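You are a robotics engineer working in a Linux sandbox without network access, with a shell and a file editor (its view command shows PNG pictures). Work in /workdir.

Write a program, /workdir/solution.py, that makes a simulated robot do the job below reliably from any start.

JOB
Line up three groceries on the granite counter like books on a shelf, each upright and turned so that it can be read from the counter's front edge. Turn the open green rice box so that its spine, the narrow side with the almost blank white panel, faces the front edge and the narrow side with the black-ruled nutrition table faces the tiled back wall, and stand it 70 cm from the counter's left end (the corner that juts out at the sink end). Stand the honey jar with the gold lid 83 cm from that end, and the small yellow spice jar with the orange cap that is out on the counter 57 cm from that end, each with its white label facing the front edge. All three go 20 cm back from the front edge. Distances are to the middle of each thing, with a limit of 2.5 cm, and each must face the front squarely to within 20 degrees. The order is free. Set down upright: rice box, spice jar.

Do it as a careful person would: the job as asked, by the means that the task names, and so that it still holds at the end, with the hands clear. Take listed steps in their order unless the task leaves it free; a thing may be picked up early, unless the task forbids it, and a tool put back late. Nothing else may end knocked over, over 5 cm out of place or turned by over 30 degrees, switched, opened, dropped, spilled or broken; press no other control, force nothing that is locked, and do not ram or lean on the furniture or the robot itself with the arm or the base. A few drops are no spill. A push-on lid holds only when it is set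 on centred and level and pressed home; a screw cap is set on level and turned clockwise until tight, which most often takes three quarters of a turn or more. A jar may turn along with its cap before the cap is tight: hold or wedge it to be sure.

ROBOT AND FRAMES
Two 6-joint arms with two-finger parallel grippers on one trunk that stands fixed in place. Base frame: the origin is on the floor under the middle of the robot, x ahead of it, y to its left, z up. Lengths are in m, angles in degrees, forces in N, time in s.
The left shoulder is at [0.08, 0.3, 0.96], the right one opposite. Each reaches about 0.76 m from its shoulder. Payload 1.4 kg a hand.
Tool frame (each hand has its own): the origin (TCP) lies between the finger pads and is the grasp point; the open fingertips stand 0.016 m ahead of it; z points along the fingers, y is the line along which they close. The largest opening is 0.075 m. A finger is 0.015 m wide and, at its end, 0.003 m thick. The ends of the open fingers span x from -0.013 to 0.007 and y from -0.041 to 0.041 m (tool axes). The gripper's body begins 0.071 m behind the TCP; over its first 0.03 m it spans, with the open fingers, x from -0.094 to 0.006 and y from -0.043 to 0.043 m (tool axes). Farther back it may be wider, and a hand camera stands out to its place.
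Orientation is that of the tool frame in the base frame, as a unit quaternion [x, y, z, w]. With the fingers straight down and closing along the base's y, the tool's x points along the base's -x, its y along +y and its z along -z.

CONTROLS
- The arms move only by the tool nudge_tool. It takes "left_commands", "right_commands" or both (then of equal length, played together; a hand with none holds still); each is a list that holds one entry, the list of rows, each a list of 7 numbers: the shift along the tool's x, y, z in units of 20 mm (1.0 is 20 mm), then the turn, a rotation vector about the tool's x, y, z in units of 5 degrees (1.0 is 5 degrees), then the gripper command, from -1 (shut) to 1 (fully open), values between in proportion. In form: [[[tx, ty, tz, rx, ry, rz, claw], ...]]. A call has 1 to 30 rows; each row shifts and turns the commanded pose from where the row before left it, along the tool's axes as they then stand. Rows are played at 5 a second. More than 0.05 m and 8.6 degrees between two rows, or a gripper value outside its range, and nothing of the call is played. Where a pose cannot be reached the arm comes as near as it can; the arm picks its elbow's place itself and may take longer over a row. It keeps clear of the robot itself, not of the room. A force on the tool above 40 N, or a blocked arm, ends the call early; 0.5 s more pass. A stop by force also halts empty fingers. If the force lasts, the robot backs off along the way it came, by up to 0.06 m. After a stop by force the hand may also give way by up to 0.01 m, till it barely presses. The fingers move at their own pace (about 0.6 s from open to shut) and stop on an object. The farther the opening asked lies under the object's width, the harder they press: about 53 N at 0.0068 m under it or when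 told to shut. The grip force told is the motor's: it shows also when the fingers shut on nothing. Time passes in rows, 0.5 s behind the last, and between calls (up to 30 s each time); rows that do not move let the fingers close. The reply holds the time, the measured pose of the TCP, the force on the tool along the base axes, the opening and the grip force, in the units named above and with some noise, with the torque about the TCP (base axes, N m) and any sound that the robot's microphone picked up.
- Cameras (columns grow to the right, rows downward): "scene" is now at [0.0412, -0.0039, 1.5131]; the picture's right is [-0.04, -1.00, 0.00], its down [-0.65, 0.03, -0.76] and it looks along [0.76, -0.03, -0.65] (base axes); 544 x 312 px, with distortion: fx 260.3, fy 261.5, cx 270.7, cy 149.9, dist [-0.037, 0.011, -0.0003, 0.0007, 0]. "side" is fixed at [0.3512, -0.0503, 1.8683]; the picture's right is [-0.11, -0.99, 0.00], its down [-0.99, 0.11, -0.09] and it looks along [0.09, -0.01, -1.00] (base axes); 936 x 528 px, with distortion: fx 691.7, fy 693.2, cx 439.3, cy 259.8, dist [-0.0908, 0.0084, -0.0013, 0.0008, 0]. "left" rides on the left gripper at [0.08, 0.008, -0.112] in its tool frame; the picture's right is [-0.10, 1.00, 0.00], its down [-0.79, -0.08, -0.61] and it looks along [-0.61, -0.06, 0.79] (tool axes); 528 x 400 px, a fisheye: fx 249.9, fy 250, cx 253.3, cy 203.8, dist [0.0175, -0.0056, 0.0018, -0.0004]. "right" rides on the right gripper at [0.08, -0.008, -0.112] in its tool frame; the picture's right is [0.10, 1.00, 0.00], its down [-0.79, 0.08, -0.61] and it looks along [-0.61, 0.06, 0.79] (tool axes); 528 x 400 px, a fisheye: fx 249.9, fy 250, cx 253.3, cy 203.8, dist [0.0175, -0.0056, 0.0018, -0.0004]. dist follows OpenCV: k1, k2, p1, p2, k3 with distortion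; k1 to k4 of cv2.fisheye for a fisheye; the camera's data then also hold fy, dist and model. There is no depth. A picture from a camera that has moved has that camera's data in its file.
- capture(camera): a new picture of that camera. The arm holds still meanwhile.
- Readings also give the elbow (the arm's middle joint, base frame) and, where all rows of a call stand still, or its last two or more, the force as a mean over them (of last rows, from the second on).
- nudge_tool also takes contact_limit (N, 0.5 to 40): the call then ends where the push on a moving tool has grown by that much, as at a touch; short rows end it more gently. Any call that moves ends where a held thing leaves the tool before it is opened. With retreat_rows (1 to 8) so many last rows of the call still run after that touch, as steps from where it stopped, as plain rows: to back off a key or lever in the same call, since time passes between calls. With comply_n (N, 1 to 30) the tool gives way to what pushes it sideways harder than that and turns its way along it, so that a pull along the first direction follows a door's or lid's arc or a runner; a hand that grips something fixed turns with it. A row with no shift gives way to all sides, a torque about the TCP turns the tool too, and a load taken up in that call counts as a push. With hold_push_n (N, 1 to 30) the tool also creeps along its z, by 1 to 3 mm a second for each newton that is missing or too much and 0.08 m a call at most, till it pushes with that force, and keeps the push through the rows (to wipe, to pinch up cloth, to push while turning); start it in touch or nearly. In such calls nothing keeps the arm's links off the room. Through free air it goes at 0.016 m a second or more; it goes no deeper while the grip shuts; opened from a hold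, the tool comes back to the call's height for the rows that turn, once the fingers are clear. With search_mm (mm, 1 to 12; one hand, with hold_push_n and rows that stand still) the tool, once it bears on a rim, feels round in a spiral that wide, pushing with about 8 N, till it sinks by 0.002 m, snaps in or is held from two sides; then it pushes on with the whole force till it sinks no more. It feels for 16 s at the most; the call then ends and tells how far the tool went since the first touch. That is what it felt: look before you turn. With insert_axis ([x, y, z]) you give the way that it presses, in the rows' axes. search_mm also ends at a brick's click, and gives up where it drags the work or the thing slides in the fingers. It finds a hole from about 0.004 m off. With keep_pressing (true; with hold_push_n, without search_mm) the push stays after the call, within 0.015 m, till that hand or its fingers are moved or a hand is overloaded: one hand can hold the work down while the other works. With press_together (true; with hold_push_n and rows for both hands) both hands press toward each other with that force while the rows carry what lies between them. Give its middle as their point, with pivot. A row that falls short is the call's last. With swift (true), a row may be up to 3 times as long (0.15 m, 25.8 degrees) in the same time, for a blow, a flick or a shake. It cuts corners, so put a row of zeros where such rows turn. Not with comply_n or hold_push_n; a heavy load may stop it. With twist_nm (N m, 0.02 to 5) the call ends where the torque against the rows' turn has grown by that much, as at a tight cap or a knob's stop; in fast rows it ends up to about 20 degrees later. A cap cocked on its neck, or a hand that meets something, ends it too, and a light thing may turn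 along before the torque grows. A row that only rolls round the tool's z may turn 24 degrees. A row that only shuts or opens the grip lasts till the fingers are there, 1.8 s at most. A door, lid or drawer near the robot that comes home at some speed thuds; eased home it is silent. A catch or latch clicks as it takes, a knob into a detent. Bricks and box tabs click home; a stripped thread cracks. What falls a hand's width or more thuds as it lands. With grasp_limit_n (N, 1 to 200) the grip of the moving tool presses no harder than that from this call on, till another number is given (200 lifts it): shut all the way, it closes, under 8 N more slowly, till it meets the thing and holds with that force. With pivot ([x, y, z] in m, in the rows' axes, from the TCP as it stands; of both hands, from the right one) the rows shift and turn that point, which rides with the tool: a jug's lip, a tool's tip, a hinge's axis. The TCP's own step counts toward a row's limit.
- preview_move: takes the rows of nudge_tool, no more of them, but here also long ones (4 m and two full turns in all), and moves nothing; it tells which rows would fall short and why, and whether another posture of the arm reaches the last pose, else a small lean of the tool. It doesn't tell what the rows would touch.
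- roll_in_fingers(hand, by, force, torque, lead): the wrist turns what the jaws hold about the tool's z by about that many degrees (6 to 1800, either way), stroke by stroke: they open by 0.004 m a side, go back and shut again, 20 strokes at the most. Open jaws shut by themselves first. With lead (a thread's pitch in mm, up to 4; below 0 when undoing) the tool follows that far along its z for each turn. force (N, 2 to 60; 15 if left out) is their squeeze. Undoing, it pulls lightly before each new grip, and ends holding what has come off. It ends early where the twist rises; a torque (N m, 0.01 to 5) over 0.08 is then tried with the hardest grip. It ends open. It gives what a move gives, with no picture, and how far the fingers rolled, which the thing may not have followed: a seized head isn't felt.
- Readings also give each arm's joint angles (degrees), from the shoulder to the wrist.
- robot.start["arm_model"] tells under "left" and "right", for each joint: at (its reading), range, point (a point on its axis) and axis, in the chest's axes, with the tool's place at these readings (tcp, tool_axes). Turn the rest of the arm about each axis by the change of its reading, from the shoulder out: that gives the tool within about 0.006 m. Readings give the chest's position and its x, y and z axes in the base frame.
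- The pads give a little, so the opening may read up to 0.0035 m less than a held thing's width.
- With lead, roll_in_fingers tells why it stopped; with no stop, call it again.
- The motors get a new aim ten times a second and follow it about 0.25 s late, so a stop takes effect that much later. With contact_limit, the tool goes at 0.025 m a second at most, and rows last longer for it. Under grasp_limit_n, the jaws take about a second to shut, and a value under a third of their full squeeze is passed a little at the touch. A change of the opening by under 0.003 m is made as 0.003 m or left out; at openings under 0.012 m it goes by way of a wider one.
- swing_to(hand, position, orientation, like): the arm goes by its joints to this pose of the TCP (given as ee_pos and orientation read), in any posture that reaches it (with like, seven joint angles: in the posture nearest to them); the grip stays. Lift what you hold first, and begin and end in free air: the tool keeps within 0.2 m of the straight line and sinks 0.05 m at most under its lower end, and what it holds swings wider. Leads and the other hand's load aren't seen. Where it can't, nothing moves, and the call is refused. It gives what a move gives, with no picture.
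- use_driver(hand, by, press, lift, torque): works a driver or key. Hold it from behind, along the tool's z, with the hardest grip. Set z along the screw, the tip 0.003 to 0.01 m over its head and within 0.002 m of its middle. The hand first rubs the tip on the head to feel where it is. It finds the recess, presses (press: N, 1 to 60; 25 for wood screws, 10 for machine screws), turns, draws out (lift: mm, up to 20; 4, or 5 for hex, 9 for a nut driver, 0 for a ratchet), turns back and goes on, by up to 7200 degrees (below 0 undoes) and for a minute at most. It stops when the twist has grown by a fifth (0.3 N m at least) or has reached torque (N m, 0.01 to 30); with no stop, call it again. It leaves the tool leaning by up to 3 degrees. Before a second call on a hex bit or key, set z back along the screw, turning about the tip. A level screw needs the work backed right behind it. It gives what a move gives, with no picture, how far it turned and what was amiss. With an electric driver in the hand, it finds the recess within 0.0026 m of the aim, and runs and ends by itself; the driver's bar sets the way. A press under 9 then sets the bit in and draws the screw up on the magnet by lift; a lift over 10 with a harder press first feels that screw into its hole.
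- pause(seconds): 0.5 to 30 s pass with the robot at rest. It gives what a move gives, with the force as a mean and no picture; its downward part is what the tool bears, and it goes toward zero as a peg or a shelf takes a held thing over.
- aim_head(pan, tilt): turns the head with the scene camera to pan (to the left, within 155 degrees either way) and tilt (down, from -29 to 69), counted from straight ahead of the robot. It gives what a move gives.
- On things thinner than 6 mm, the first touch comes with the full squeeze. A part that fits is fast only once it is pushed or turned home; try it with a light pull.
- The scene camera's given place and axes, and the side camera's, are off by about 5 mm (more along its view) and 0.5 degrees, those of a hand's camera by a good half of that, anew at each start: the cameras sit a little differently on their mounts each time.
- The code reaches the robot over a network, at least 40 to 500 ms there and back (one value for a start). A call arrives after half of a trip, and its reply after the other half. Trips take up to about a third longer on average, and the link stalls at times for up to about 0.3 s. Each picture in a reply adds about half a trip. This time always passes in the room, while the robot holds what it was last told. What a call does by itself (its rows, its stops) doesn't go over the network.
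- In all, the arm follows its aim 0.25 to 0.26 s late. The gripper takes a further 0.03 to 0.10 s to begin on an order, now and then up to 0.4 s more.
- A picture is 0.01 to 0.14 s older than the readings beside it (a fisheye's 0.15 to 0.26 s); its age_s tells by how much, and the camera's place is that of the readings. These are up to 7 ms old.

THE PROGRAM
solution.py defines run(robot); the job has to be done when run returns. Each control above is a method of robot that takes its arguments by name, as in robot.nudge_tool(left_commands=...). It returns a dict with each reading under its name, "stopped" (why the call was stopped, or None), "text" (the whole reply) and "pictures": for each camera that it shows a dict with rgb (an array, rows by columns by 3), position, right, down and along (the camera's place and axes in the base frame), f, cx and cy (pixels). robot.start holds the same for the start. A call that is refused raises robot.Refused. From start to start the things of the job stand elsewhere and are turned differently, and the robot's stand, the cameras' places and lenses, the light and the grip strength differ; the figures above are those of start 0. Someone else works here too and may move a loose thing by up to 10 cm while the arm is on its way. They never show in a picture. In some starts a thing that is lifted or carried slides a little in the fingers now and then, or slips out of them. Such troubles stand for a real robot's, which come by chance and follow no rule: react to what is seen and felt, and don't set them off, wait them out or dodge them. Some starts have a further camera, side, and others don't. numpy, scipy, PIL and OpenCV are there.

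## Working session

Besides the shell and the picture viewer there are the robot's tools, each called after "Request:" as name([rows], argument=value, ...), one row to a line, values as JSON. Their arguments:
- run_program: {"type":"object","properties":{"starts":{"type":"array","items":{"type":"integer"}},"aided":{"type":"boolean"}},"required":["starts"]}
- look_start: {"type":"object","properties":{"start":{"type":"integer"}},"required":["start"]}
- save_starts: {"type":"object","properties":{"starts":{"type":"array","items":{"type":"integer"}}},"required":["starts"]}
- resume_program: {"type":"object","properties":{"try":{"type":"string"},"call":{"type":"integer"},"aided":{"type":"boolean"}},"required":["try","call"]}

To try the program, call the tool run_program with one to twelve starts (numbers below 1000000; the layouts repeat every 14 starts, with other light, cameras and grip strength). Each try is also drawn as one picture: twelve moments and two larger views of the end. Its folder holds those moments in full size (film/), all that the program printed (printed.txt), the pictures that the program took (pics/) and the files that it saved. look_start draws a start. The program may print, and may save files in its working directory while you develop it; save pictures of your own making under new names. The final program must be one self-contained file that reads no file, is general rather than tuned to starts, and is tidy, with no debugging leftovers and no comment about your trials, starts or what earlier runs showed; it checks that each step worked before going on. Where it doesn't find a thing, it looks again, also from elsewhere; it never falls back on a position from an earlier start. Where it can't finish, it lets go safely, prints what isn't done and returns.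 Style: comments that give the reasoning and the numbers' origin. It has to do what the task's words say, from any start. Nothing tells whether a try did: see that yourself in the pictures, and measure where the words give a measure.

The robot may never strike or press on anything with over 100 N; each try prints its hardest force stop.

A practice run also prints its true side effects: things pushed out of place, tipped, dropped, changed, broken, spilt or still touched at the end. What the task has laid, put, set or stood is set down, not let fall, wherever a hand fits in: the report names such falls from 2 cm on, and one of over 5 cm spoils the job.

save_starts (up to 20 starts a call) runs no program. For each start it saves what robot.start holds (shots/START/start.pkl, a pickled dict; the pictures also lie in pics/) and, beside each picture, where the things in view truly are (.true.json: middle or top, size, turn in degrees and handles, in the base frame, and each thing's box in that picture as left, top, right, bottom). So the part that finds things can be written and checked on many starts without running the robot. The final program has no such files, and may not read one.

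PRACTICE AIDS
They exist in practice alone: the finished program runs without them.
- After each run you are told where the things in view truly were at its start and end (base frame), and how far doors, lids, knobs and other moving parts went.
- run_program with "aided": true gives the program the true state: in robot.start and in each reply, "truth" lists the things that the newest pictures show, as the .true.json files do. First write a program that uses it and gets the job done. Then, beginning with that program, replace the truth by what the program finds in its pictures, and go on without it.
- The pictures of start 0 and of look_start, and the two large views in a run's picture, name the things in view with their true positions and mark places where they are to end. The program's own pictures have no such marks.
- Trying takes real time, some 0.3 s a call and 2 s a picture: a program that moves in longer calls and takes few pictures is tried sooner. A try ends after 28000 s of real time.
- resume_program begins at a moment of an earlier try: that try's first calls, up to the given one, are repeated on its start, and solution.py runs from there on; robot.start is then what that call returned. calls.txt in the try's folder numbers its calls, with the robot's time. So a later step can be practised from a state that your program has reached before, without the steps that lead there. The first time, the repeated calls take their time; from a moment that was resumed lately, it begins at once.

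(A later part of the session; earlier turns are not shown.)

```bash
cd /workdir && ls && ls dev runs && wc -l dev/p*.py && cat dev/build.py && cat dev/p1_camera.py
```

```text
dev
pics
runs
shots
solution.py
start0
dev:
build.py
collect_main.py
exp1.py
head.py
k2.py
kin.py
loc1.pkl
loc14.pkl
loc18.pkl
loc2.pkl
loc20.pkl
loc22.pkl
loc24.pkl
loc25.pkl
loc27.pkl
loc3.pkl
mont.py
ov.py
p0_dev.py
p1_camera.py
p2_things.py
p3_arm.py
p4_plan.py
p5_job.py
reach.py
summ.py
t.py
t2.py
t3.py
t_counter.py
t_delta.py
t_delta2.py
t_find.py
t_plan.py
v1.py
v2.py

runs:
002_start0
003_start0
004_start1
004_start2
004_start3
005_start14
005_start18
005_start20
005_start22
005_start24
005_start25
005_start27
006_start0
007_start0
007_start22
008_start0
009_start1
009_start22
009_start25
009_start27
009_start3
009_start5
   40 dev/p0_dev.py
  314 dev/p1_camera.py
  260 dev/p2_things.py
  234 dev/p3_arm.py
  115 dev/p4_plan.py
  279 dev/p5_job.py
 1242 total
import sys,re
# build.py final | build.py LEVEL SNAP
final=sys.argv[1]=='final'
out=''
for f in ('p1_camera','p2_things','p3_arm','p4_plan','p5_job'):
    for l in open(f'/workdir/dev/{f}.py'):
        if re.match(r'from p\d_\w+ import',l): continue
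        if final and l.rstrip().endswith('#DEV'): continue
        out+=l
if not final:
    out=open('/workdir/dev/p0_dev.py').read().replace('__LEVEL__',sys.argv[1]).replace('__SNAP__',sys.argv[2])+out.replace('DEV.robot = robot ','DEV.robot = robot = DEV.wrap(robot) ')
open('/workdir/solution.py','w').write(out)
compile(out,'solution.py','exec')
print(len(out.splitlines()),'lines')
import collections
import copy
import itertools

import cv2
import numpy as np
from scipy.optimize import least_squares
from scipy.spatial.transform import Rotation, Slerp

TOP = 0.90              # height of the counter's top, the usual one of a kitchen
SLAB = 0.025            # thickness of the granite as its front face shows it
CELL = 0.002            # cell of the counter's map, a little finer than a head camera's pixel
UP = np.array([0.0, 0.0, 1.0])


class Trouble(Exception):
    """A step did not work; the message says which."""


def wrap(angle):
    return (angle + 180.0) % 360.0 - 180.0


def heading(angle):
    """The level unit vector that points `angle` degrees left of straight ahead."""
    a = np.radians(angle)
    return np.stack([np.cos(a), np.sin(a), 0 * a], -1)


def bearing(vector):
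    return np.degrees(np.arctan2(vector[..., 1], vector[..., 0]))


def length(vector):
    return np.linalg.norm(vector, axis=-1)


def blur(image, sigma):
    return cv2.GaussianBlur(image, (0, 0), sigma)


# ---------------------------------------------------------------- cameras and the counter

class View:
    """One picture with its camera's model and place."""

    def __init__(self, picture):
        self.rgb = np.asarray(picture["rgb"], np.float32)
        self.position = np.array(picture["position"], float)
        columns = np.array([picture[name] for name in ("right", "down", "along")]).T
        self.axes = Rotation.from_matrix(columns).as_matrix()
        self.focal = np.array([picture["f"], picture.get("fy", picture["f"])])
        self.centre = np.array([picture["cx"], picture["cy"]])
        self.dist = np.r_[picture.get("dist", []), np.zeros(5)]
        self.fisheye = picture.get("model") == "fisheye"

    def moved(self, change):
        """This view with its camera shifted and turned (m, rad) in its own axes."""
        view = copy.copy(self)
        view.position = self.position + self.axes @ change[:3]
        view.axes = self.axes @ Rotation.from_rotvec(change[3:]).as_matrix()
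        return view

    def rays(self, points):
        return (points - self.position) @ self.axes

    def ground(self, rays):
        """Where rays, given in the camera's axes, meet the plane of the counter."""
        way = rays @ self.axes.T
        return self.position + way * ((TOP - self.position[2]) / way[:, 2:])

    def project(self, points):
        """Pixels of points, and whether each lies in the picture (OpenCV's lens models)."""
        p, k = self.rays(points), self.dist
        if self.fisheye:
            r = np.hypot(p[..., 0], p[..., 1]) + 1e-12
            t = np.arctan2(r, p[..., 2])
            t2 = t * t
            xy = p[..., :2] * (t * (1 + t2 * (k[0] + t2 * (k[1] + t2 * (k[2] + t2 * k[3])))) / r)[..., None]
            seen = t < 1.03                     # the image circle ends at 60 degrees
        else:
            x, y = (p[..., i] / np.maximum(p[..., 2], 1e-6) for i in (0, 1))
            r2 = np.minimum(x * x + y * y, 3.0)  # beyond the corners the polynomial folds back
            gain = 1 + r2 * (k[0] + r2 * (k[1] + r2 * k[4]))
            xy = np.stack([x * gain + 2 * k[2] * x * y + k[3] * (r2 + 2 * x * x),
                           y * gain + 2 * k[3] * x * y + k[2] * (r2 + 2 * y * y)], -1)
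            seen = r2 < 3.0
        pixel = xy * self.focal + self.centre
        height, width = self.rgb.shape[:2]
        return pixel, seen & (pixel > 1).all(-1) & (pixel < [width - 2, height - 2]).all(-1)

    def sample(self, points, image=None):
        """The picture's (or a derived image's) values at points, zero outside of it."""
        image = self.rgb if image is None else image
        pixel, seen = self.project(points)
        flat = np.where(seen[..., None], pixel, -9).astype(np.float32).reshape(-1, 2)
        block = np.resize(flat, (len(flat) // 1024 + 1, 1024, 2))     # remap wants a picture's shape
        values = cv2.remap(image, block, None, cv2.INTER_LINEAR).reshape(-1, *image.shape[2:])
        return values[:len(flat)].reshape(seen.shape + image.shape[2:]), seen


def ramp(value, low, high):
    return np.clip((value - low) / (high - low), 0, 1)


def hues(colour):
    """Log ratios red/green and green/blue, which shade does not change."""
    r, g, b = np.moveaxis(np.log(colour + 0.03), -1, 0)
    return r - g, g - b


def colour_classes(colour):
    """How much each pixel looks like a part of the groceries (0 to 1).

    Relative to the granite the hues are: orange cap (0.6, 0.9), turmeric (0.3, 0.9), gold
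    (0.2, 0.7), honey (0.6, 0.2), green card (-0.6, 0.4), and the wooden board behind them
    (0.1, 0.2). Each ramp crosses a half about where a blurred edge does.
    """
    red, yellow = hues(colour)
    green = ramp(red, -0.06, -0.36) * ramp(yellow, -0.05, 0.1)
    return {"cap": ramp(red, 0.15, 0.45) * ramp(yellow, 0.1, 0.4) * ramp(red - 0.38 * yellow, 0.0, 0.12),
            "spice": ramp(yellow, 0.15, 0.6) * ramp(red, 0.08, 0.24),
            "gold": ramp(yellow, 0.15, 0.5) * ramp(yellow - 1.6 * red, -0.02, 0.15) * ramp(red, -0.25, -0.1),
            "honey": ramp(red, 0.12, 0.45) * ramp(red - 0.8 * yellow, 0.0, 0.15),
            "green": green,
            # Shade and sheen hide the card's hue at its foot and rims, but it stays dark in red.
            "card": 0.4 * green + 0.6 * ramp(colour[..., 0], 1.0, 0.3)}


def log_grey(view, points):
    rgb, seen = view.sample(points)
    return np.log(rgb.mean(-1) + 15), seen      # the 15 keeps the grain of dark pixels small


def speckle(view, points):
    """The granite's grain (4 to 16 mm) as seen from above, freed of brightness and contrast."""
    grey, seen = log_grey(view, points)
    weight = seen.astype(np.float32)

    def soft(image, sigma):
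        return blur(image * weight, sigma) / (blur(weight, sigma) + 1e-6)

    grain = soft(grey, 0.9) - soft(grey, 4)
    return grain / np.sqrt(soft(grain * grain, 8) + 0.02 ** 2) * weight, seen


def match_patches(first, second, usable, points, reach, stride, least):
    """Finds 4 cm patches of one speckle image in another; gives their places in both."""
    half, found = 10, []
    first, second = (np.pad(image, half + reach) for image in (first, second))
    inner = cv2.blur(usable.astype(np.float32), (2 * half + 1,) * 2) > 0.8
    for i, j in np.argwhere(inner[::stride, ::stride]) * stride:
        patch = first[i + reach:i + reach + 2 * half + 1, j + reach:j + reach + 2 * half + 1]
        window = second[i:i + 2 * (half + reach) + 1, j:j + 2 * (half + reach) + 1]
        fit = cv2.matchTemplate(window, patch, cv2.TM_CCOEFF_NORMED)
        _, best, _, (v, u) = cv2.minMaxLoc(fit)
        if best > least and 0 < min(u, v) and max(u, v) < 2 * reach:
            before, after = fit[[u - 1, u], [v, v - 1]], fit[[u + 1, u], [v, v + 1]]
            du, dv = 0.5 * (before - after) / (before - 2 * best + after - 1e-9) + [u - reach, v - reach]
            found.append([points[i, j], points[i, j] + du * (points[1, 0] - points[0, 0])
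                          + dv * (points[0, 1] - points[0, 0])])
    return np.array(found).reshape(-1, 2, 3).transpose(1, 0, 2)


def grain_onset(views, points, before, after):
    """The row of a grid at which smooth paint gives way to granite, or None.

    The grid's rows run along the edge that is sought. Along such a row the granite
    flickers and a cupboard's front does not; the median ignores handles and joints.
    `before` and `after` are the numbers of rows that are compared.
    """
    total, count = 0.0, 0
    for view in views:
        grey, seen = log_grey(view, points)
        flicker = np.median(np.abs(grey[:, 4:] - grey[:, :-4]), axis=1)
        total, count = total + flicker * seen.all(1), count + seen.all(1)
    level = total / np.maximum(count, 1)
    rows = [i for i in range(before, len(level) - after) if count[i - before:i + after].all()]
    if not rows:
        return None
    log = np.log(level + 0.005)
    row = max(rows, key=lambda i: log[i:i + after].mean() - log[i - before:i].mean())
    low, high = np.median(level[row - 10:row - 2]), np.median(level[row + 2:row + 10])
    if high < 2 * low:
        return None
    # The blurred step lies where an ideal one would give the same sum.
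    return row + 3.5 - np.clip((level[row - 4:row + 4] - low) / (high - low), 0, 1).sum()


class Counter:
    """The counter's frame and a map of its granite, made from the head's views.

    The head camera's stated place is off by enough to misplace the corner by 3 cm. The
    error sits in its mount, so it is the same in every view, and only the right
    correction makes the granite of all views coincide.
    """

    def __init__(self, views):
        self.corner, self.back = np.array([0.0, 0.0, TOP]), 0.0
        self.mount = np.zeros(6)
        self.find_edges(views)
        self.calibrate(views)
        views = [view.moved(self.mount) for view in views]
        self.find_edges(views)
        self.points, self.bare = self.strip()
        grains = [speckle(view, self.points) for view in views]
        count = sum(seen.astype(np.float32) for _, seen in grains)
        self.grain = (sum(grain for grain, _ in grains) / np.maximum(count, 1)).astype(np.float32)
        self.bare &= count > 0

    def place(self, along, depth):
        """The point of the top that lies so far from the left end and from the front edge."""
        return (self.corner + np.multiply.outer(along, heading(self.back - 90))
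                + np.multiply.outer(depth, heading(self.back)))

    def measure(self, points):
        offset = points - self.corner
        return offset @ heading(self.back - 90), offset @ heading(self.back)

    def strip(self):
        """A grid over the front of the counter, and its part that holds no board or stove."""
        along, depth = np.meshgrid(np.arange(-0.04, 1.5, CELL), np.arange(-0.04, 0.34, CELL))
        return self.place(along, depth), (along > 0.01) & (depth > 0.005) & (depth < 0.29)

    def find_edges(self, views):
        # The head sees the slab's front face too, so the granite ends at that face's lower edge.
        xs, marks = np.arange(0.08, 0.85, CELL), []
        for y in np.arange(-0.55, 0.56, 0.05):
            x, across = np.meshgrid(xs, y + np.arange(-0.06, 0.06, CELL), indexing="ij")
            row = grain_onset(views, np.stack([x, across, 0 * x + TOP - SLAB], -1), 25, 40)
            if row is not None:
                marks.append([y, xs[0] + row * CELL])
        y, x = np.array(marks).reshape(-1, 2).T
        lines = [np.polyfit(y[list(pair)], x[list(pair)], 1) for pair in itertools.combinations(range(len(y)), 2)]
        on_line = max((np.abs(np.polyval(line, y) - x) < 0.004 for line in lines), key=np.sum, default=y < -9)
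        if on_line.sum() < 8:
            raise Trouble("the counter's front edge was not found")
        slope, ahead = np.polyfit(y[on_line], x[on_line], 1)
        self.corner, self.back = np.array([ahead, 0.0, TOP]), -np.degrees(np.arctan(slope))
        # The corner juts out 14 cm before the sink's counter; left of it there is no granite.
        alongs = np.arange(-1.2, 0.0, CELL)
        along, depth = np.meshgrid(alongs, np.arange(0.01, 0.125, CELL), indexing="ij")
        row = grain_onset(views, self.place(along, depth), 30, 100)
        if row is None:
            raise Trouble("the counter's left end was not found")
        self.corner = self.place(alongs[0] + row * CELL, 0.0)

    def calibrate(self, views):
        points, bare = self.strip()
        for reach in (14, 3):
            now = [view.moved(self.mount) for view in views]
            grains = [speckle(view, points) for view in now]
            pairs = []
            for i, j in itertools.combinations(range(len(now)), 2):
                usable = bare & grains[i][1] & grains[j][1]
                a, b = match_patches(grains[i][0], grains[j][0], usable, points, reach, 16, 0.7)
                pairs.append((i, now[i].rays(a), j, now[j].rays(b)))

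            def misfit(mount):
                # Weighed by a patch's accuracy (0.5 mm) and the mount's stated errors.
                trial = [view.moved(mount) for view in views]
                gaps = [(trial[i].ground(a) - trial[j].ground(b))[:, :2].ravel() for i, a, j, b in pairs]
                return np.r_[np.concatenate(gaps) / 0.0005, mount[:3] / 0.005, mount[3:] / np.radians(0.5)]

            fit = least_squares(misfit, self.mount, loss="cauchy", x_scale=0.01)
            self.mount = fit.x
        if (np.abs(fit.fun) < 2).sum() < 400:
            raise Trouble("the head's views of the counter do not fit together")

    def balance(self, view):
        """Adds the view's colours relative to the granite's, which is free of light and cast."""
        points = self.points[self.bare][::7]
        rgb, seen = view.sample(points, blur(view.rgb, 3))
        distance = np.where(seen, length(points - view.position), np.inf)
        near = seen & (distance < distance.min() + 0.25)
        granite = np.median(rgb[near], 0) if near.sum() > 30 else view.rgb.mean((0, 1))
        view.colour = (view.rgb / granite).astype(np.float32)
        view.classes = colour_classes(view.colour)
        return view

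    def locate(self, view):
        """A hand camera's view, moved to where its granite fits the map; None if it doesn't."""
        ahead = view.position + 0.17 * heading(bearing(view.axes[:, 2]))
        column = int((self.measure(ahead)[0] + 0.04) / CELL)
        near = np.s_[:, max(0, column - 130):max(2, column + 130)]
        points, grain, bare = self.points[near], self.grain[near], self.bare[near]
        change, chance = np.zeros(6), np.random.default_rng(0)
        for reach in (22, 8, 3):                # 6 degrees move the granite by some 4 cm
            now = view.moved(change)
            own, seen = speckle(now, points)
            steep = now.position[2] - TOP > 0.22 * length(points - now.position)
            a, b = match_patches(own, grain, seen & steep & bare, points, reach, 6, 0.45)
            if len(a) < 15:
                return None
            agree = np.ones(len(a), bool)
            if reach > 10:                      # a wide search has many false matches: RANSAC
                source, agree = np.c_[a[:, :2], np.ones(len(a))], ~agree
                for _ in range(500):
                    three = chance.choice(len(a), 3, replace=False)
                    warp = np.linalg.lstsq(source[three], b[three, :2], rcond=None)[0]
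                    close = length(source @ warp - b[:, :2]) < 0.003
                    if np.abs(warp[:2] - np.eye(2)).max() < 0.35 and close.sum() > agree.sum():
                        agree = close
            rays, targets = now.rays(a[agree]), b[agree]

            def misfit(c):
                gaps = (view.moved(c).ground(rays) - targets)[:, :2]
                return np.r_[gaps.ravel() / 0.001, c[:3] / 0.01, c[3:] / np.radians(3.5)]

            fit = least_squares(misfit, change, x_scale=0.01, loss="cauchy" if reach < 10 else "soft_l1")
            change = fit.x
        self.inl = int((length(fit.fun[:-6].reshape(-1, 2)) < 1.5).sum()), len(a)  #DEV
        fitting = (length(fit.fun[:-6].reshape(-1, 2)) < 1.5).sum()
        return view.moved(change) if fitting >= max(25, 0.5 * len(a)) else None
```

```bash
cd /workdir && cat dev/p2_things.py
```

```text
from p1_camera import *  #DEV


# ---------------------------------------------------------------- the three groceries

def lattice(*axes):
    """All combinations of the axes' values, one to a row."""
    return np.stack(np.meshgrid(*axes, indexing="ij"), -1).reshape(-1, len(axes))


def climb(score, pose, steps):
    """The best pose (x, y, facing) near a first guess and its score, on ever finer grids."""
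    for shift, turn in steps:
        offsets = np.arange(-4, 5) * shift
        poses = pose + lattice(offsets, offsets, np.arange(-3, 4) * turn if turn else [0.0])
        scores = score(poses)
        pose = poses[np.argmax(scores)]
    return pose, scores.max()


def outside(first, second):
    """The signed distance from a square-edged block, given those from two of its faces."""
    return np.hypot(np.maximum(first, 0), np.maximum(second, 0)) + np.minimum(np.maximum(first, second), 0)


class Thing:
    """A grocery: where its foot stands, and the bearing of the side that is to be read.

    `read` tells whether a hand's camera has confirmed that bearing since the thing last moved.
    """

    def __init__(self, name, along, mass):
        self.name, self.along, self.mass = name, along, mass
        self.foot, self.facing, self.read = None, None, False

    def at(self, foot, facing):
        """A copy that stands elsewhere, for planning."""
        other = copy.copy(self)
        other.foot, other.facing = foot, facing
        return other


class Jar(Thing):
    """Sizes in m over the foot; `label` is its half angle, `lid` and `fill` name colour classes."""

    sides = np.arange(0, 360, 5)        # a round jar can be gripped from anywhere
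    tilts = (50, 40, 58)                # at 50 degrees the hand's camera sees lid and label
    squeeze = 30                        # N; ample for a full jar

    def __init__(self, name, along, mass, radius, lid_radius, height, grip, label, lid, fill, lettering, small_print):
        super().__init__(name, along, mass)
        self.grip_height, self.width = grip
        self.lettering, self.small_print = lettering, small_print
        self.radius, self.lid_radius, self.height, self.label = radius, lid_radius, height, label
        self.lid, self.fill = lid, fill
        across, beside = np.linspace(-0.95, 0.95, 12), np.array([0.001, 0.0025, 0.004])

        def band(r, low, high, share=1.0):
            s, z = lattice(across * share, np.linspace(low, high, 5)).T
            return np.c_[r * s, r * np.sqrt(1 - s * s), z]

        def flanks(r, low, high):
            u, z = lattice(np.r_[r + beside, -r - beside], np.linspace(low, high, 4)).T
            return np.c_[u, 0 * u, z]

        def ring(radii, first, last):
            r, angle = lattice(radii, np.linspace(first, last, 9)).T
            return r[:, None] * heading(angle) + height * UP

        # Marks: a colour class, where it must or must not be (across the view, toward
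        # the camera, up), and a weight. Lids begin at 85 mm and labels end at 57 mm.
        self.marks = [(lid, band(lid_radius, 0.086, height - 0.001), 0.4),
                      (lid, ring(lid_radius * np.array([0.4, 0.7, 0.95]), 0, 320), 0.15),
                      (lid, flanks(lid_radius, 0.087, height - 0.002), -0.3),
                      (lid, ring(lid_radius + 2 * beside, 200, 340), -0.15),
                      (lid, band(lid_radius, 0.079, 0.084, 0.7), -0.15),
                      (fill, band(radius, 0.058, 0.066), 0.45),
                      (fill, flanks(radius, 0.058, 0.066), -0.2),
                      (fill, band(radius, 0.049, 0.056), -0.1)]

    def gap(self, points):
        return outside(length((points - self.foot)[..., :2]) - self.radius, points[..., 2] - TOP - self.height)

    def outline(self):
        return self.radius * heading(np.arange(0, 360, 22.5))

    def grip_point(self, tilt):
        """Where the TCP goes: how far before the thing's axis, and how high."""
        return 0.0, self.grip_height

    def score(self, view, poses):
        foot = np.c_[poses[:, :2], np.full(len(poses), TOP)]
        toward = heading(bearing(view.position - foot))
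        frames = np.stack([np.cross(UP, toward), toward, 0 * toward + UP], 1)
        return sum(weight * view.sample(foot[:, None] + points @ frames, view.classes[name])[0].mean(1)
                   for name, points, weight in self.marks)

    def search(self, view, places):
        """The best fit (pose, score) among places on the counter."""
        hint = (view.sample(places + 0.095 * UP, blur(view.classes[self.lid], 2))[0]
                + view.sample(places + 0.055 * UP, blur(view.classes[self.fill], 2))[0])
        poses = places[np.argsort(-hint)[:600]] * [1, 1, 0]
        first = poses[np.argmax(self.score(view, poses))]
        return climb(lambda poses: self.score(view, poses), first, [(0.002, 0), (0.0005, 0)])

    def label_facing(self, view, foot):
        """The bearing of the label's middle that best explains the view; None if it isn't in it."""
        toward = bearing(view.position - foot)
        aside = np.arange(-66.0, 67.0, 2.0)
        z, angle = np.meshgrid(np.arange(0.011, 0.0545, 0.001), toward + aside, indexing="ij")
        colour, seen = view.sample(foot + self.radius * heading(angle) + z[..., None] * UP, view.colour)
        rows = seen.all(1)                      # the picture's edge may cut the label's foot off
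        if rows.mean() < 0.3:
            return None
        colour, z = colour[rows], z[rows]
        red, yellow = hues(colour)
        light = np.log(colour[..., 1] + 0.03)
        white = np.percentile(light, 80, axis=0)
        # Paper is grey and about as bright as the granite; the fillings are coloured or dark.
        tint = np.percentile(red + 0.6 * yellow, 40, axis=0)
        paper = ramp(tint, 0.35, 0.12) * ramp(white, -0.9, -0.55)
        ink = np.clip(red + yellow - np.percentile(red + yellow, 30, axis=0), -0.1, 0.3)
        dark = np.clip(white - light - 0.5 * np.maximum(ink, 0), 0, 0.4)
        weight = np.cos(np.radians(aside))
        on_label = wrap(toward + aside - np.arange(360.0)[:, None])
        misfit = (np.abs(paper - ramp(np.abs(on_label), self.label + 3, self.label - 3)) * weight).sum(1)
        # With no end of the label in view the print decides: coloured lettering and a frame
        # on the middle panel, black small print and a bar code on the wings.
        for image, blocks in ((ink, self.lettering), (dark, self.small_print)):
            drawn = np.zeros((360,) + z.shape, np.float32)
            for left, right, low, high, strength in blocks:
                drawn += strength * ((ramp(on_label, left - 2, left + 2) * ramp(on_label, right + 2, right - 2))[:, None]
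                                     * ((z > low) & (z < high)))
            misfit += 25 * (((image - drawn) ** 2 - image ** 2).mean(1) * weight * paper).sum(1)
        return float(np.argmin(misfit))


class Box(Thing):
    """The rice box. Its own x points out of the spine, the side that is to be read."""

    half = np.array([0.0555, 0.022])    # half its length and thickness
    height = 0.172                      # with the flaps, which stand up from 0.148 and lean in

    sides = np.array([0, 180])          # only its thickness fits between the fingers
    tilts = (62, 70, 54, 78, 45, 35)
    width = 0.048
    squeeze = 20                        # N; four times its weight, and card stands no hard grip

    def gap(self, points):
        offset = points - self.foot
        long, short = (np.abs(offset @ heading(self.facing + angle)) for angle in (0, 90))
        return outside(outside(long - self.half[0], short - self.half[1]), offset[..., 2] - self.height)

    def outline(self):
        return lattice(np.linspace(-1, 1, 6), [-1, 0, 1], [0]) * [*self.half, 0]

    def grip_point(self, tilt):
        # Under the flaps, and as near over the middle as leaves 1 cm to the gripper's body.
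        height, t = 0.122, np.radians(tilt)
        inset = (0.071 - 0.01 - (self.height - height) * np.cos(t)) / np.sin(t)
        return max(self.half[0] - inset, 0.0), height

    def faces(self):
        """Each upright face: its axes, its distance from the middle, half its width, if it is wide."""
        for angle in (0, 90, 180, 270):
            wide = angle % 180 == 90
            yield np.array([heading(angle), heading(angle + 90), UP]), *self.half[::-1 if wide else 1], wide

    @staticmethod
    def placed(points, poses):
        frames = np.stack([heading(poses[:, 2]), heading(poses[:, 2] + 90), 0 * poses + UP], 1)
        return (poses * [1, 1, 0] + TOP * UP)[:, None] + points @ frames

    def score(self, view, poses):
        """How much green lies where these poses would show it, less what lies where they wouldn't."""
        total = 0.0
        for frame, out, half, wide in self.faces():
            row = np.linspace(-1, 1, 10 if wide else 6) * (half - 0.002)
            marks = [(lattice([out], row, [0.139, 0.146, 0.156, 0.167]), 2.0),      # top and flaps
                     (lattice([out - 0.003], 0.8 * row, [0.175, 0.181]), -1.0),     # the brown mouth
                     (lattice([out + 0.003, out + 0.008], row, [0.0]), -1.0),       # the granite before it
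                     (lattice([out], row[[0, -1]], np.linspace(0.01, 0.13, 8)), 1.5) if wide else
                     (lattice([out], 0.7 * row, np.linspace(0.03, 0.125, 4)), -1.0)]  # the white panel
            toward = heading(bearing(view.position - self.placed(out * frame[:1], poses)[:, 0]))
            shown = np.maximum((toward * heading(poses[:, 2] + bearing(frame[0]))).sum(-1), 0)
            for points, weight in marks:
                green, seen = view.sample(self.placed(points @ frame, poses), view.classes["green"])
                total = total + weight * half * shown * ((green - 0.3) * seen).mean(1)
        return total / 0.16

    def edge_pairs(self, view, pose):
        """Pairs of points on the card and just off it, along the edges that the view shows."""
        eye = Rotation.from_euler("z", -pose[2], degrees=True).apply(view.position - [*pose[:2], TOP])
        gaps = np.array([0.4, 0.8, 1.3]) * max(length(eye) / view.focal[0], 0.002)
        edges = []
        for frame, out, half, wide in self.faces():
            toward = heading(bearing(eye - out * frame[0]))
            if toward @ frame[0] < 0.1:
                continue
            aside, ups = np.cross(UP, toward), np.linspace(0.02, 0.13, 10)
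            if toward @ frame[0] > 0.3:
                row = np.linspace(-0.85, 0.85, 16 if wide else 6) * half
                edges += [(lattice([out - 0.003], row, [self.height]) @ frame, -UP, UP),
                          (lattice([out], row, [0.0]) @ frame, UP, frame[0])]
                if not wide:
                    edges.append((lattice([out], 0.8 * row, [0.136]) @ frame, UP, -UP))
            for side in (1, -1):
                if not wide:            # the white panel leaves a green border of 3 mm
                    edges.append((lattice([out], [side * 0.019], ups) @ frame, side * aside, -side * aside))
                elif heading(bearing(eye - side * half * frame[1])) @ (side * frame[1]) < 0.1:
                    edges.append((lattice([out], [side * half], ups) @ frame, -side * aside, side * aside))
        return [np.concatenate([edge[0] + gap * edge[i] for edge in edges for gap in gaps]) for i in (1, 2)]

    def sharpen(self, views, pose, steps):
        """Fits the box to its edges in these views; gives the pose and the edges' mean contrast."""
        pairs = [self.edge_pairs(view, pose) for view in views]

        def contrast(poses):
            total = 0.0
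            for view, pair in zip(views, pairs):
                (a, seen_a), (b, seen_b) = (view.sample(self.placed(p, poses), view.classes["card"]) for p in pair)
                total = total + ((a - b) * (seen_a & seen_b)).mean(1)
            return total / len(views)

        return climb(contrast, pose, steps)

    def search(self, view, places):
        """The best fit (pose, score) among places on the counter; which end is which stays open."""
        soft = blur(view.classes["green"], 2)
        hint = sum(view.sample(places + z * UP, soft)[0] for z in (0.02, 0.06, 0.1, 0.14, 0.16))
        best = places[np.argsort(-hint)[:1200:2]]
        poses = np.concatenate([best * [1, 1, 0] + [0, 0, angle] for angle in range(0, 180, 10)])
        starts = poses[np.argsort(-self.score(view, poses))[[0, 2, 6, 15]]]
        fits = [self.sharpen([view], pose, [(0.002, 3)]) for pose in starts]
        pose, _ = max(fits, key=lambda fit: fit[1] + 0.3 * self.score(view, fit[0][None])[0])
        pose, contrast = self.sharpen([view], pose, [(0.001, 1.5), (0.0005, 0.7)])
        return pose, contrast + 0.5 * self.score(view, pose[None])[0]

    def ruling(self, view, foot, facing):
        """How strongly the middle of a narrow side's panel is ruled: near 0 if it is blank."""
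        z, across = np.meshgrid(np.arange(0.06, 0.115, 0.0005), np.linspace(-0.012, 0.012, 15), indexing="ij")
        points = foot + self.half[0] * heading(facing) + across[..., None] * heading(facing + 90) + z[..., None] * UP
        colour, seen = view.sample(points, view.colour)
        rows = np.log(colour.mean((1, 2)) + 0.03)
        rows -= np.polyval(np.polyfit(z[:, 0], rows, 2), z[:, 0])
        return rows.std() if seen.all() else None


def groceries():
    return [Box("rice box", 0.70, 0.52),
            Jar("honey jar", 0.83, 0.5, 0.035, 0.0295, 0.099, (0.058, 0.07), 96, "gold", "honey",
                lettering=[(-36, 36, 0.035, 0.044, 0.2), (-25, 27, 0.046, 0.052, 0.1), (-6, 6, 0.019, 0.027, 0.25),
                           (-55, -52, 0.0, 0.06, 0.1), (53, 56, 0.0, 0.06, 0.1)],
                small_print=[(-89, -63, 0.038, 0.052, 0.2), (63, 90, 0.033, 0.052, 0.15), (66, 91, 0.015, 0.024, 0.35),
                             (-12, 12, 0.030, 0.033, 0.2)]),
            Jar("spice jar", 0.57, 0.12, 0.0215, 0.0195, 0.103, (0.06, 0.043), 127, "cap", "spice",
                lettering=[(-44, 46, 0.036, 0.043, 0.2), (-35, 38, 0.046, 0.053, 0.15),
                           (-54, -50, 0.0, 0.06, 0.1), (51, 55, 0.0, 0.06, 0.1)],
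                small_print=[(-119, -65, 0.041, 0.053, 0.2), (65, 119, 0.036, 0.053, 0.15), (73, 112, 0.015, 0.025, 0.35),
                             (-12, 16, 0.030, 0.033, 0.1)])]
```

```bash
cd /workdir && cat dev/p3_arm.py dev/p4_plan.py
```

```text
from p2_things import *  #DEV


# ---------------------------------------------------------------- the arms

# Spheres (x, y, z, radius in the tool's axes) round the open fingers, the gripper's body, the
# wrist and the camera with its stalk, from the gripper's stated sizes.
HAND = np.array([[-0.003, y, 0.006, 0.011] for y in (-0.04, 0.04)]
                + [[-0.005, y, -0.015, 0.014] for y in (-0.044, 0.044)]
                + [[-0.012, y, -0.045, 0.02] for y in (-0.045, 0.045)]
                + [[x, y, -0.088, 0.022] for x in (-0.01, -0.044, -0.078) for y in (-0.035, 0, 0.035)]
                + [[-0.044, 0, z, 0.04] for z in (-0.125, -0.165)]
                + [[0.08, 0, -0.112, 0.022], [0.05, 0, -0.125, 0.012], [0.02, 0, -0.135, 0.015]])
FOREARM = 0.045         # radius of the arm's last links

# The joints' springs in N m per radian (torque over deflection under a known load), and the
# degrees by which friction lets each joint trail its aim.
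STIFFNESS = np.array([80, 80, 80, 10, 10, 10])
FRICTION = np.array([0.25, 0.4, 0.45, 0.4, 0.3, 0.25])

# Paces: the most that one row of 0.2 s shifts (m) and turns (degrees); 0.05 and 8.6 are allowed.
BRISK, GENTLE, CREEPING = (0.04, 8.0), (0.016, 5.0), (0.006, 2.0)


class Mishap(Trouble):
    """A step did not work, but another look and another try may mend it."""


def tool_axes(azimuth, tilt):
    """Level fingers that point toward `azimuth`, raised by `tilt` from straight down."""
    a, t = np.broadcast_arrays(np.radians(azimuth), np.radians(tilt))
    x = np.stack([-np.cos(a) * np.cos(t), -np.sin(a) * np.cos(t), -np.sin(t)], -1)
    y = np.stack([-np.sin(a), np.cos(a), 0 * a], -1)
    return np.stack([x, y, np.cross(x, y)], -1)


class Kinematics:
    """The arm in closed form: a swivel, three parallel pitch joints, a wrist yaw and a roll."""

    def __init__(self, start, side):
        model = start["arm_model"][side]
        chest = np.array(start["chest axes"], float).T
        point = np.array(model["point"]) @ chest.T + start["chest position"]
        axis = np.array(model["axis"]) @ chest.T
        tcp = chest @ model["tcp"] + start["chest position"]
        axes = chest @ np.array(model["tool_axes"]).T
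        wrist = point[6] + axis[6] * ((point[5] - point[6]) @ axis[6])
        upper, fore = point[3] - point[1], point[4] - point[3]
        self.base = np.array([*point[0][:2], point[1][2]])
        self.offset, self.link = length(point[1] - self.base), length(wrist - point[4])
        self.upper, self.fore = length(upper), length(fore)
        self.bend = np.degrees(np.arccos(upper @ fore / self.upper / self.fore)) - model["at"][3]
        self.wrist = axes.T @ (wrist - tcp)
        self.mirror = np.sign(axis[0][2])
        self.limits = np.array(model["range"], float)[[0, 1, 3, 4, 5, 6]]      # the third is rigid
        # Near a straight elbow or wrist, small steps of the tool would swing the joints wide.
        self.limits[2, 0] = 14 - self.bend
        self.limits[4] += [8, -8]

    def solve(self, tcp, axes):
        """The six joint angles for poses, elbow up."""
        out = tcp + axes @ self.wrist - self.base
        radial = heading(bearing(out))
        across, z = np.cross(UP, radial), axes[..., 2]
        pitch = np.arctan2((z * radial).sum(-1), z[..., 2])
        r = length(out[..., :2]) - self.offset - self.link * np.sin(pitch)
        h = out[..., 2] - self.link * np.cos(pitch)
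        cosine = (r * r + h * h - self.upper ** 2 - self.fore ** 2) / (2 * self.upper * self.fore)
        elbow = np.arccos(np.clip(cosine, -1, 1))
        shoulder = np.arctan2(r, h) - np.arctan2(self.fore * np.sin(elbow), self.upper + self.fore * np.cos(elbow))
        yaw = np.arccos(np.clip(self.mirror * (z * across).sum(-1), -1, 1))
        roll = np.arctan2((across * axes[..., 0]).sum(-1), (across * axes[..., 1]).sum(-1))
        shoulder, elbow, pitch, yaw, roll = np.degrees([shoulder, elbow, pitch, yaw, roll])
        return np.stack([self.mirror * bearing(out), shoulder, elbow - self.bend,
                         wrap(pitch - shoulder - elbow + self.bend), yaw, self.mirror * roll], -1)

    def slack(self, joints):
        """Degrees to the nearest limit."""
        return np.minimum(joints - self.limits[:, 0], self.limits[:, 1] - joints).min(-1)

    def sag(self, joints):
        """Degrees by which each joint gives way to one kilogram at the TCP."""
        nudged = self.forward(joints[..., None, :] + 0.01 * np.eye(6))[0]
        lever = (nudged - self.forward(joints)[0][..., None, :])[..., 2] / np.radians(0.01)
        return np.degrees(9.81 * lever / STIFFNESS)

    def forward(self, joints):
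        """The TCP, the tool's axes, the elbow and the forearm's end for joint angles."""
        q = np.radians(joints)[..., None]
        radial = heading(self.mirror * joints[..., 0])
        across = np.cross(UP, radial)

        def lean(angle):
            return np.sin(angle) * radial + np.cos(angle) * UP

        shoulder, elbow, pitch = np.moveaxis(np.cumsum(q[..., 1:4, :], -2), -2, 0)
        middle = self.base + self.offset * radial + self.upper * lean(shoulder)
        end = middle + self.fore * lean(elbow + np.radians(self.bend))
        z = np.sin(q[..., 4, :]) * lean(pitch) + self.mirror * np.cos(q[..., 4, :]) * across
        unrolled, roll = lean(pitch + np.pi / 2), self.mirror * q[..., 5, :]
        x = np.cos(roll) * unrolled + np.sin(roll) * np.cross(z, unrolled)
        axes = np.stack([x, np.cross(z, x), z], -1)
        return end + self.link * lean(pitch) - axes @ self.wrist, axes, middle, end


class Arm:
    """One arm, moved in true poses (TCP, axes).

    Three poses differ. `shift` and `twist` make the true pose of the reading. The reading
    trails the motors' aim by friction, by the sag under `load` (kg) and by a rest, `trim`.
    These three belong to the joints, so every way is worked out in joint angles.
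    """

    def __init__(self, robot, side):
        self.robot, self.side = robot, side
        self.model = Kinematics(robot.start, side)
        self.shift, self.twist = np.zeros(3), np.eye(3)
        self.load, self.trim = 0.0, np.zeros(6)
        self.claw, self.parked, self.adrift = 1.0, False, True
        self.note(robot.start)
        self.aim = self.angles

    def note(self, reply):
        axes = Rotation.from_quat(reply[self.side + "_orientation"]).as_matrix()
        self.reading = np.array(reply[self.side + "_ee_pos"], float), axes
        self.angles = self.model.solve(*self.reading)
        self.opening = reply[self.side + "_grip_width"]
        self.reply = reply  #DEV
        DEV.note(reply)  #DEV

    def true(self, tcp, axes):
        return tcp + self.shift, self.twist @ axes

    def pose(self):
        return self.true(*self.reading)

    def joints(self, tcp, axes):
        return self.model.solve(tcp - self.shift, self.twist.T @ axes)

    def rest(self):
        """The parking pose: out beside the trunk, clear of the counter and of the head's view."""
        outward = 1 if self.side == "left" else -1
        return np.array([0.10, 0.70 * outward, 1.06]), tool_axes(84 * outward, 35)

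    def play(self, rows, **options):
        for part in np.array_split(rows, (len(rows) + 29) // 30):
            commands = [[[*map(float, row), self.claw] for row in part]]
            reply = self.robot.nudge_tool(**{self.side + "_commands": commands}, **options)
            self.note(reply)
            if any("out of reach" in key for key in reply): DEV.log("REACH", reply["text"])  #DEV
            if reply["stopped"]:                # the aim then lies about where the tool has got to
                self.aim, self.trim, self.adrift = self.angles, np.zeros(6), True
                DEV.log("STOP", reply["text"])  #DEV
                raise Mishap(f"the {self.side} arm was stopped: {reply['stopped']}")

    def anchor(self):
        """Rows only add to the aim. A swing on the spot names it outright, so no error is handed on."""
        tcp, axes = self.model.forward(self.aim)[:2]
        self.note(self.robot.swing_to(hand=self.side, position=tcp.tolist(), like=np.insert(self.aim, 2, 0).tolist(),
                                      orientation=Rotation.from_matrix(axes).as_quat().tolist()))
        self.adrift = False

    def drive(self, joints, pace):
        """Takes the joints from where they are through these angles, smoothly gathering and losing speed."""
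        way = np.vstack([self.angles, joints])
        lead = np.zeros(way.shape)
        for i, step in enumerate(np.diff(way, axis=0)):
            lead[i + 1] = np.clip(lead[i] + 2 * step, -FRICTION, FRICTION)
        aims = np.vstack([self.aim, (way + lead + self.load * self.model.sag(way) + self.trim)[1:]])

        def steps(aims):
            tcp, axes = self.model.forward(aims)[:2]
            turns = Rotation.from_matrix(axes)
            return turns[:-1].inv().apply(np.diff(tcp, axis=0)), np.degrees((turns[:-1].inv() * turns[1:]).as_rotvec())

        shifts, turns = steps(aims)
        efforts = [length(shifts) / pace[0], length(turns) / pace[1], np.abs(np.diff(aims, axis=0)).max(1) / pace[1]]
        marks = np.r_[0, np.cumsum(np.max(efforts, 0) + 1e-6)]
        share = np.linspace(0, 1, int(1.4 * marks[-1]) + 2)
        share -= 0.4 * np.sin(2 * np.pi * share) / (2 * np.pi)      # top speed is 1.4 times the mean
        shifts, turns = steps(np.stack([np.interp(share * marks[-1], marks, column) for column in aims.T], -1))
        self.aim, self.parked = aims[-1], False
        self.play(np.c_[shifts / 0.02, turns / 5])

    def go(self, tcp, axes, pace=GENTLE):
        """Moves the tool in a straight line to a pose."""
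        here, held = self.pose()
        share = np.linspace(0, 1, 13)[1:]
        turns = Slerp([0, 1], Rotation.from_matrix([held, axes]))(share).as_matrix()
        self.drive(self.joints(here + share[:, None] * (tcp - here), turns), pace)

    def reach(self, tcp, axes, pace=GENTLE):
        """Moves to a pose in free air, and makes up for what the joints fall short by."""
        self.go(tcp, axes, pace)
        for _ in range(3):
            here, held = self.pose()
            DEV.log("   reach", (tcp - here) * 1000, np.degrees(Rotation.from_matrix(axes @ held.T).as_rotvec()), "dq", self.joints(tcp, axes) - self.angles, "trim", self.trim.round(1), level=2)  #DEV
            if length(tcp - here) < 0.003 and Rotation.from_matrix(axes @ held.T).magnitude() < np.radians(1.2):
                return
            self.trim = self.trim + 0.5 * (self.joints(tcp, axes) - self.angles)
            self.go(tcp, axes, CREEPING)
        if length(tcp - self.pose()[0]) > 0.012:
            raise Mishap(f"the {self.side} hand does not get where it is sent")

    def bear(self, load):
        """Has the joints carry this load where they stand: below zero they press down, at zero they are slack."""
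        self.load, self.trim = load, np.zeros(6)
        self.drive(self.angles, CREEPING)

    def shut(self, squeeze):
        self.claw = -1.0
        self.play(np.zeros((4, 6)), grasp_limit_n=squeeze)

    def open(self):
        self.claw = 1.0
        self.play(np.zeros((3, 6)))

    def look(self, counter):
        """The hand's view. Where its granite fits the map, that also tells the hand's true pose."""
        self.note(self.robot.pause(seconds=0.5))        # a fisheye's picture is up to 0.26 s old
        stated = View(self.robot.capture(camera=self.side)["pictures"][self.side])
        lever = stated.position - self.reading[0]
        view = copy.copy(stated)
        view.position, view.axes = self.pose()[0] + self.twist @ lever, self.twist @ stated.axes
        located = counter.locate(view)
        self.located = located is not None
        if self.located:
            old = self.shift  #DEV
            view, self.twist = located, located.axes @ stated.axes.T
            self.shift = view.position - self.twist @ lever - self.reading[0]
            DEV.log("  located", counter.inl, "shift", self.shift * 1000, "change", (self.shift - old) * 1000, "twist", np.degrees(Rotation.from_matrix(self.twist).as_rotvec()))  #DEV
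        else: DEV.log("  NOT located", getattr(counter, "inl", 0))  #DEV
        DEV.keep(self.side, view)  #DEV
        return counter.balance(view)
from p3_arm import *  #DEV


# ---------------------------------------------------------------- planning

LIFT = 0.018            # carrying height: clear of the top in spite of the arm's errors, yet no real fall
ROOMY, TIGHT = 0.025, 0.008     # clearance that is plenty, and the least that is accepted
STATIONS = (0.09, 0.04)         # the hand stops to look so far back along its fingers from a grip

Move = collections.namedtuple("Move", "arm side tilt foot facing via")


def hand_pose(thing, foot, azimuth, tilt, back=0.0, rise=0.0):
    """The pose that grips a thing at `foot` from `azimuth`, or one drawn back and raised from it."""
    before, height = thing.grip_point(tilt)
    axes = tool_axes(azimuth, tilt)
    return foot - before * heading(azimuth) + (height + rise) * UP - back * axes[..., 2], axes


class Planner:
    """Judges poses and ways by their ease: the clearance in m, or 2 mm for each degree of joint slack."""

    def __init__(self, counter, arms):
        self.counter, self.arms = counter, arms
        self.free = 0.30    # depth of the bare strip; behind it stand board, jug and stove, under 16 cm high

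    def gap(self, points, things):
        depth, height = self.counter.measure(points)[1], points[..., 2] - TOP
        gaps = [outside(-depth, height), outside(self.free - depth, height - 0.16)]
        return np.min(gaps + [thing.gap(points) for thing in things], 0)

    def ease(self, arm, tcp, axes, things):
        joints = arm.joints(tcp, axes)
        elbow, end = arm.model.forward(joints)[2:]
        hand = tcp[..., None, :] + HAND[:, :3] @ np.swapaxes(axes, -1, -2)
        forearm = np.stack([end, (end + elbow) / 2], -2)
        return np.min([(self.gap(hand, things) - HAND[:, 3]).min(-1), self.gap(forearm, things).min(-1) - FOREARM,
                       0.002 * arm.model.slack(joints)], 0)

    def access(self, arm, thing, foot, azimuths, tilt, others):
        """The ease of the way in to a grip, or out from it, for each azimuth."""
        stops = [(0.0, LIFT)] + [(back, 0.0) for back in (0.0, *STATIONS)]
        return np.min([self.ease(arm, *hand_pose(thing, foot, azimuths, tilt, *stop), others) for stop in stops], 0)

    def carriage(self, thing, move, vias):
        """Feet and azimuths on ways to a move's end, each by a via (x, y, share of the turn)."""
        first, last = (np.array([*foot[:2], wrap(facing + move.side)])
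                       for foot, facing in ((thing.foot, thing.facing), (move.foot, move.facing)))
        middle = np.c_[vias[:, :2], first[2] + vias[:, 2] * (last[2] - first[2])][:, None]
        share = np.linspace(0, 1, 11)[1:, None]
        way = np.concatenate([first + share * (middle - first), middle + share * (last - middle)], 1)
        return way * [1, 1, 0] + TOP * UP, way[..., 2]

    def route(self, thing, move, others):
        """The move with its best via, or None if hand and thing cannot get by the others."""
        middle = (thing.foot + move.foot) / 2
        offsets = np.linspace(-0.12, 0.12, 7)
        vias = middle * [1, 1, 0] + lattice(offsets, offsets, [0.1, 0.5, 0.9])
        vias = vias[self.counter.measure(vias)[1] > 0.07]       # nothing is carried over the floor
        feet, azimuths = self.carriage(thing, move, vias)
        ease = self.ease(move.arm, *hand_pose(thing, feet, azimuths, move.tilt, rise=LIFT), others)
        facings = azimuths - move.side
        frames = np.stack([heading(facings), heading(facings + 90), 0 * feet + UP], -2)
        outline = feet[..., None, :] + thing.outline() @ frames + 0.05 * UP
        ease = np.minimum(ease, self.gap(outline, others).min(-1))
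        # The mean counts as well, so a way that must begin in a tight spot leaves it soon.
        worth = (np.minimum(ease, ROOMY).min(1) + np.minimum(ease, 1.5 * ROOMY).mean(1)
                 - 0.03 * length(np.diff(feet, axis=1)).sum(1) - 0.002 * np.abs(vias[:, 2] - 0.5)
                 - 0.01 * length((vias - middle)[:, :2]))
        best = np.argmax(np.where(ease.min(1) >= TIGHT, worth, -1))
        return move._replace(via=vias[best]) if ease[best].min() >= TIGHT else None

    def move(self, thing, others, foot, facing, kept=None):
        """The easiest move that sets a thing at `foot`, as near to `facing` as one grip turns it.

        `kept` is the (arm, azimuth, tilt) from which a hand already looks at the thing.
        """
        # A thing that was pushed toward the clutter must still be fetched from there.
        self.free = max(0.30, self.counter.measure(thing.foot + thing.outline())[1].max() + 0.04)
        ends, options = np.arange(0, 360, 5), []
        rest = wrap(ends - thing.sides[:, None])
        # 5 degrees are within what is accepted; more cost a second grip.
        price = np.where(np.abs(rest) > 5, 0.03 + 0.0002 * np.abs(rest), 0.001 * np.abs(rest))
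        for arm, (rank, tilt) in itertools.product(self.arms, enumerate(thing.tilts)):
            taking = self.access(arm, thing, thing.foot, thing.facing + thing.sides, tilt, others)
            leaving = self.access(arm, thing, foot, facing + ends, tilt, others)
            ease = np.minimum(taking[:, None], leaving)
            worth = np.minimum(ease, ROOMY) + 0.05 * ease - price - 0.001 * rank
            if kept and (arm, tilt) == (kept[0], kept[2]):
                worth += 0.008 * (np.abs(wrap(thing.facing + thing.sides - kept[1])) < 8)[:, None]
            options += [(worth[i, j], Move(arm, thing.sides[i], tilt, foot, facing + rest[i, j], None))
                        for i, j in np.argwhere(ease >= TIGHT)]
        options.sort(key=lambda option: -option[0])
        # Neighbouring options are much alike, so after the best few only samples are tried.
        picks = sorted({int(1.35 ** k) - 1 for k in range(26)})
        routes = (self.route(thing, options[i][1], others) for i in picks if i < len(options))
        return next((move for move in routes if move), None)

    def transit(self, arm, tcp, axes, things):
        """Joint angles on a way of the empty hand, straight but for one via; None if all are blocked."""
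        first, last = arm.angles, arm.joints(tcp, axes)
        chance, outward = np.random.default_rng(0), np.sign(arm.model.base[1])
        places = chance.uniform([0.2, 0.0, 1.05], [0.5, 0.5, 1.28], (150, 3)) * [1, outward, 1]
        vias = arm.joints(places, tool_axes(chance.uniform(-70, 70, 150), chance.uniform(25, 75, 150)))
        lifted = [arm.joints(p + rise * UP, a) for p, a in (arm.pose(), (tcp, axes)) for rise in (0.05, 0.1)]
        vias = np.vstack([(first + last) / 2, *lifted, vias[arm.model.slack(vias) > 10]])[:, None]
        share = np.linspace(0, 1, 25)[1:, None]
        ways = np.concatenate([first + share * (vias - first), vias + share * (last - vias)], 1)
        ease = self.ease(arm, *arm.true(*arm.model.forward(ways)[:2]), things)
        least = min(TIGHT, self.ease(arm, *arm.pose(), things) - 0.002)
        worth = (np.minimum(ease, 0.04).min(1) + np.minimum(ease, 0.06).mean(1)
                 - 0.0001 * np.abs(np.diff(ways, axis=1)).max(-1).sum(1))
        best = np.argmax(np.where(ease.min(1) >= least, worth, -1))
        DEV.log("  transit", best, "ease", ease[best].min().round(3), ease[best].mean().round(3), level=2)  #DEV
        return ways[best] if ease[best].min() >= least else None
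```

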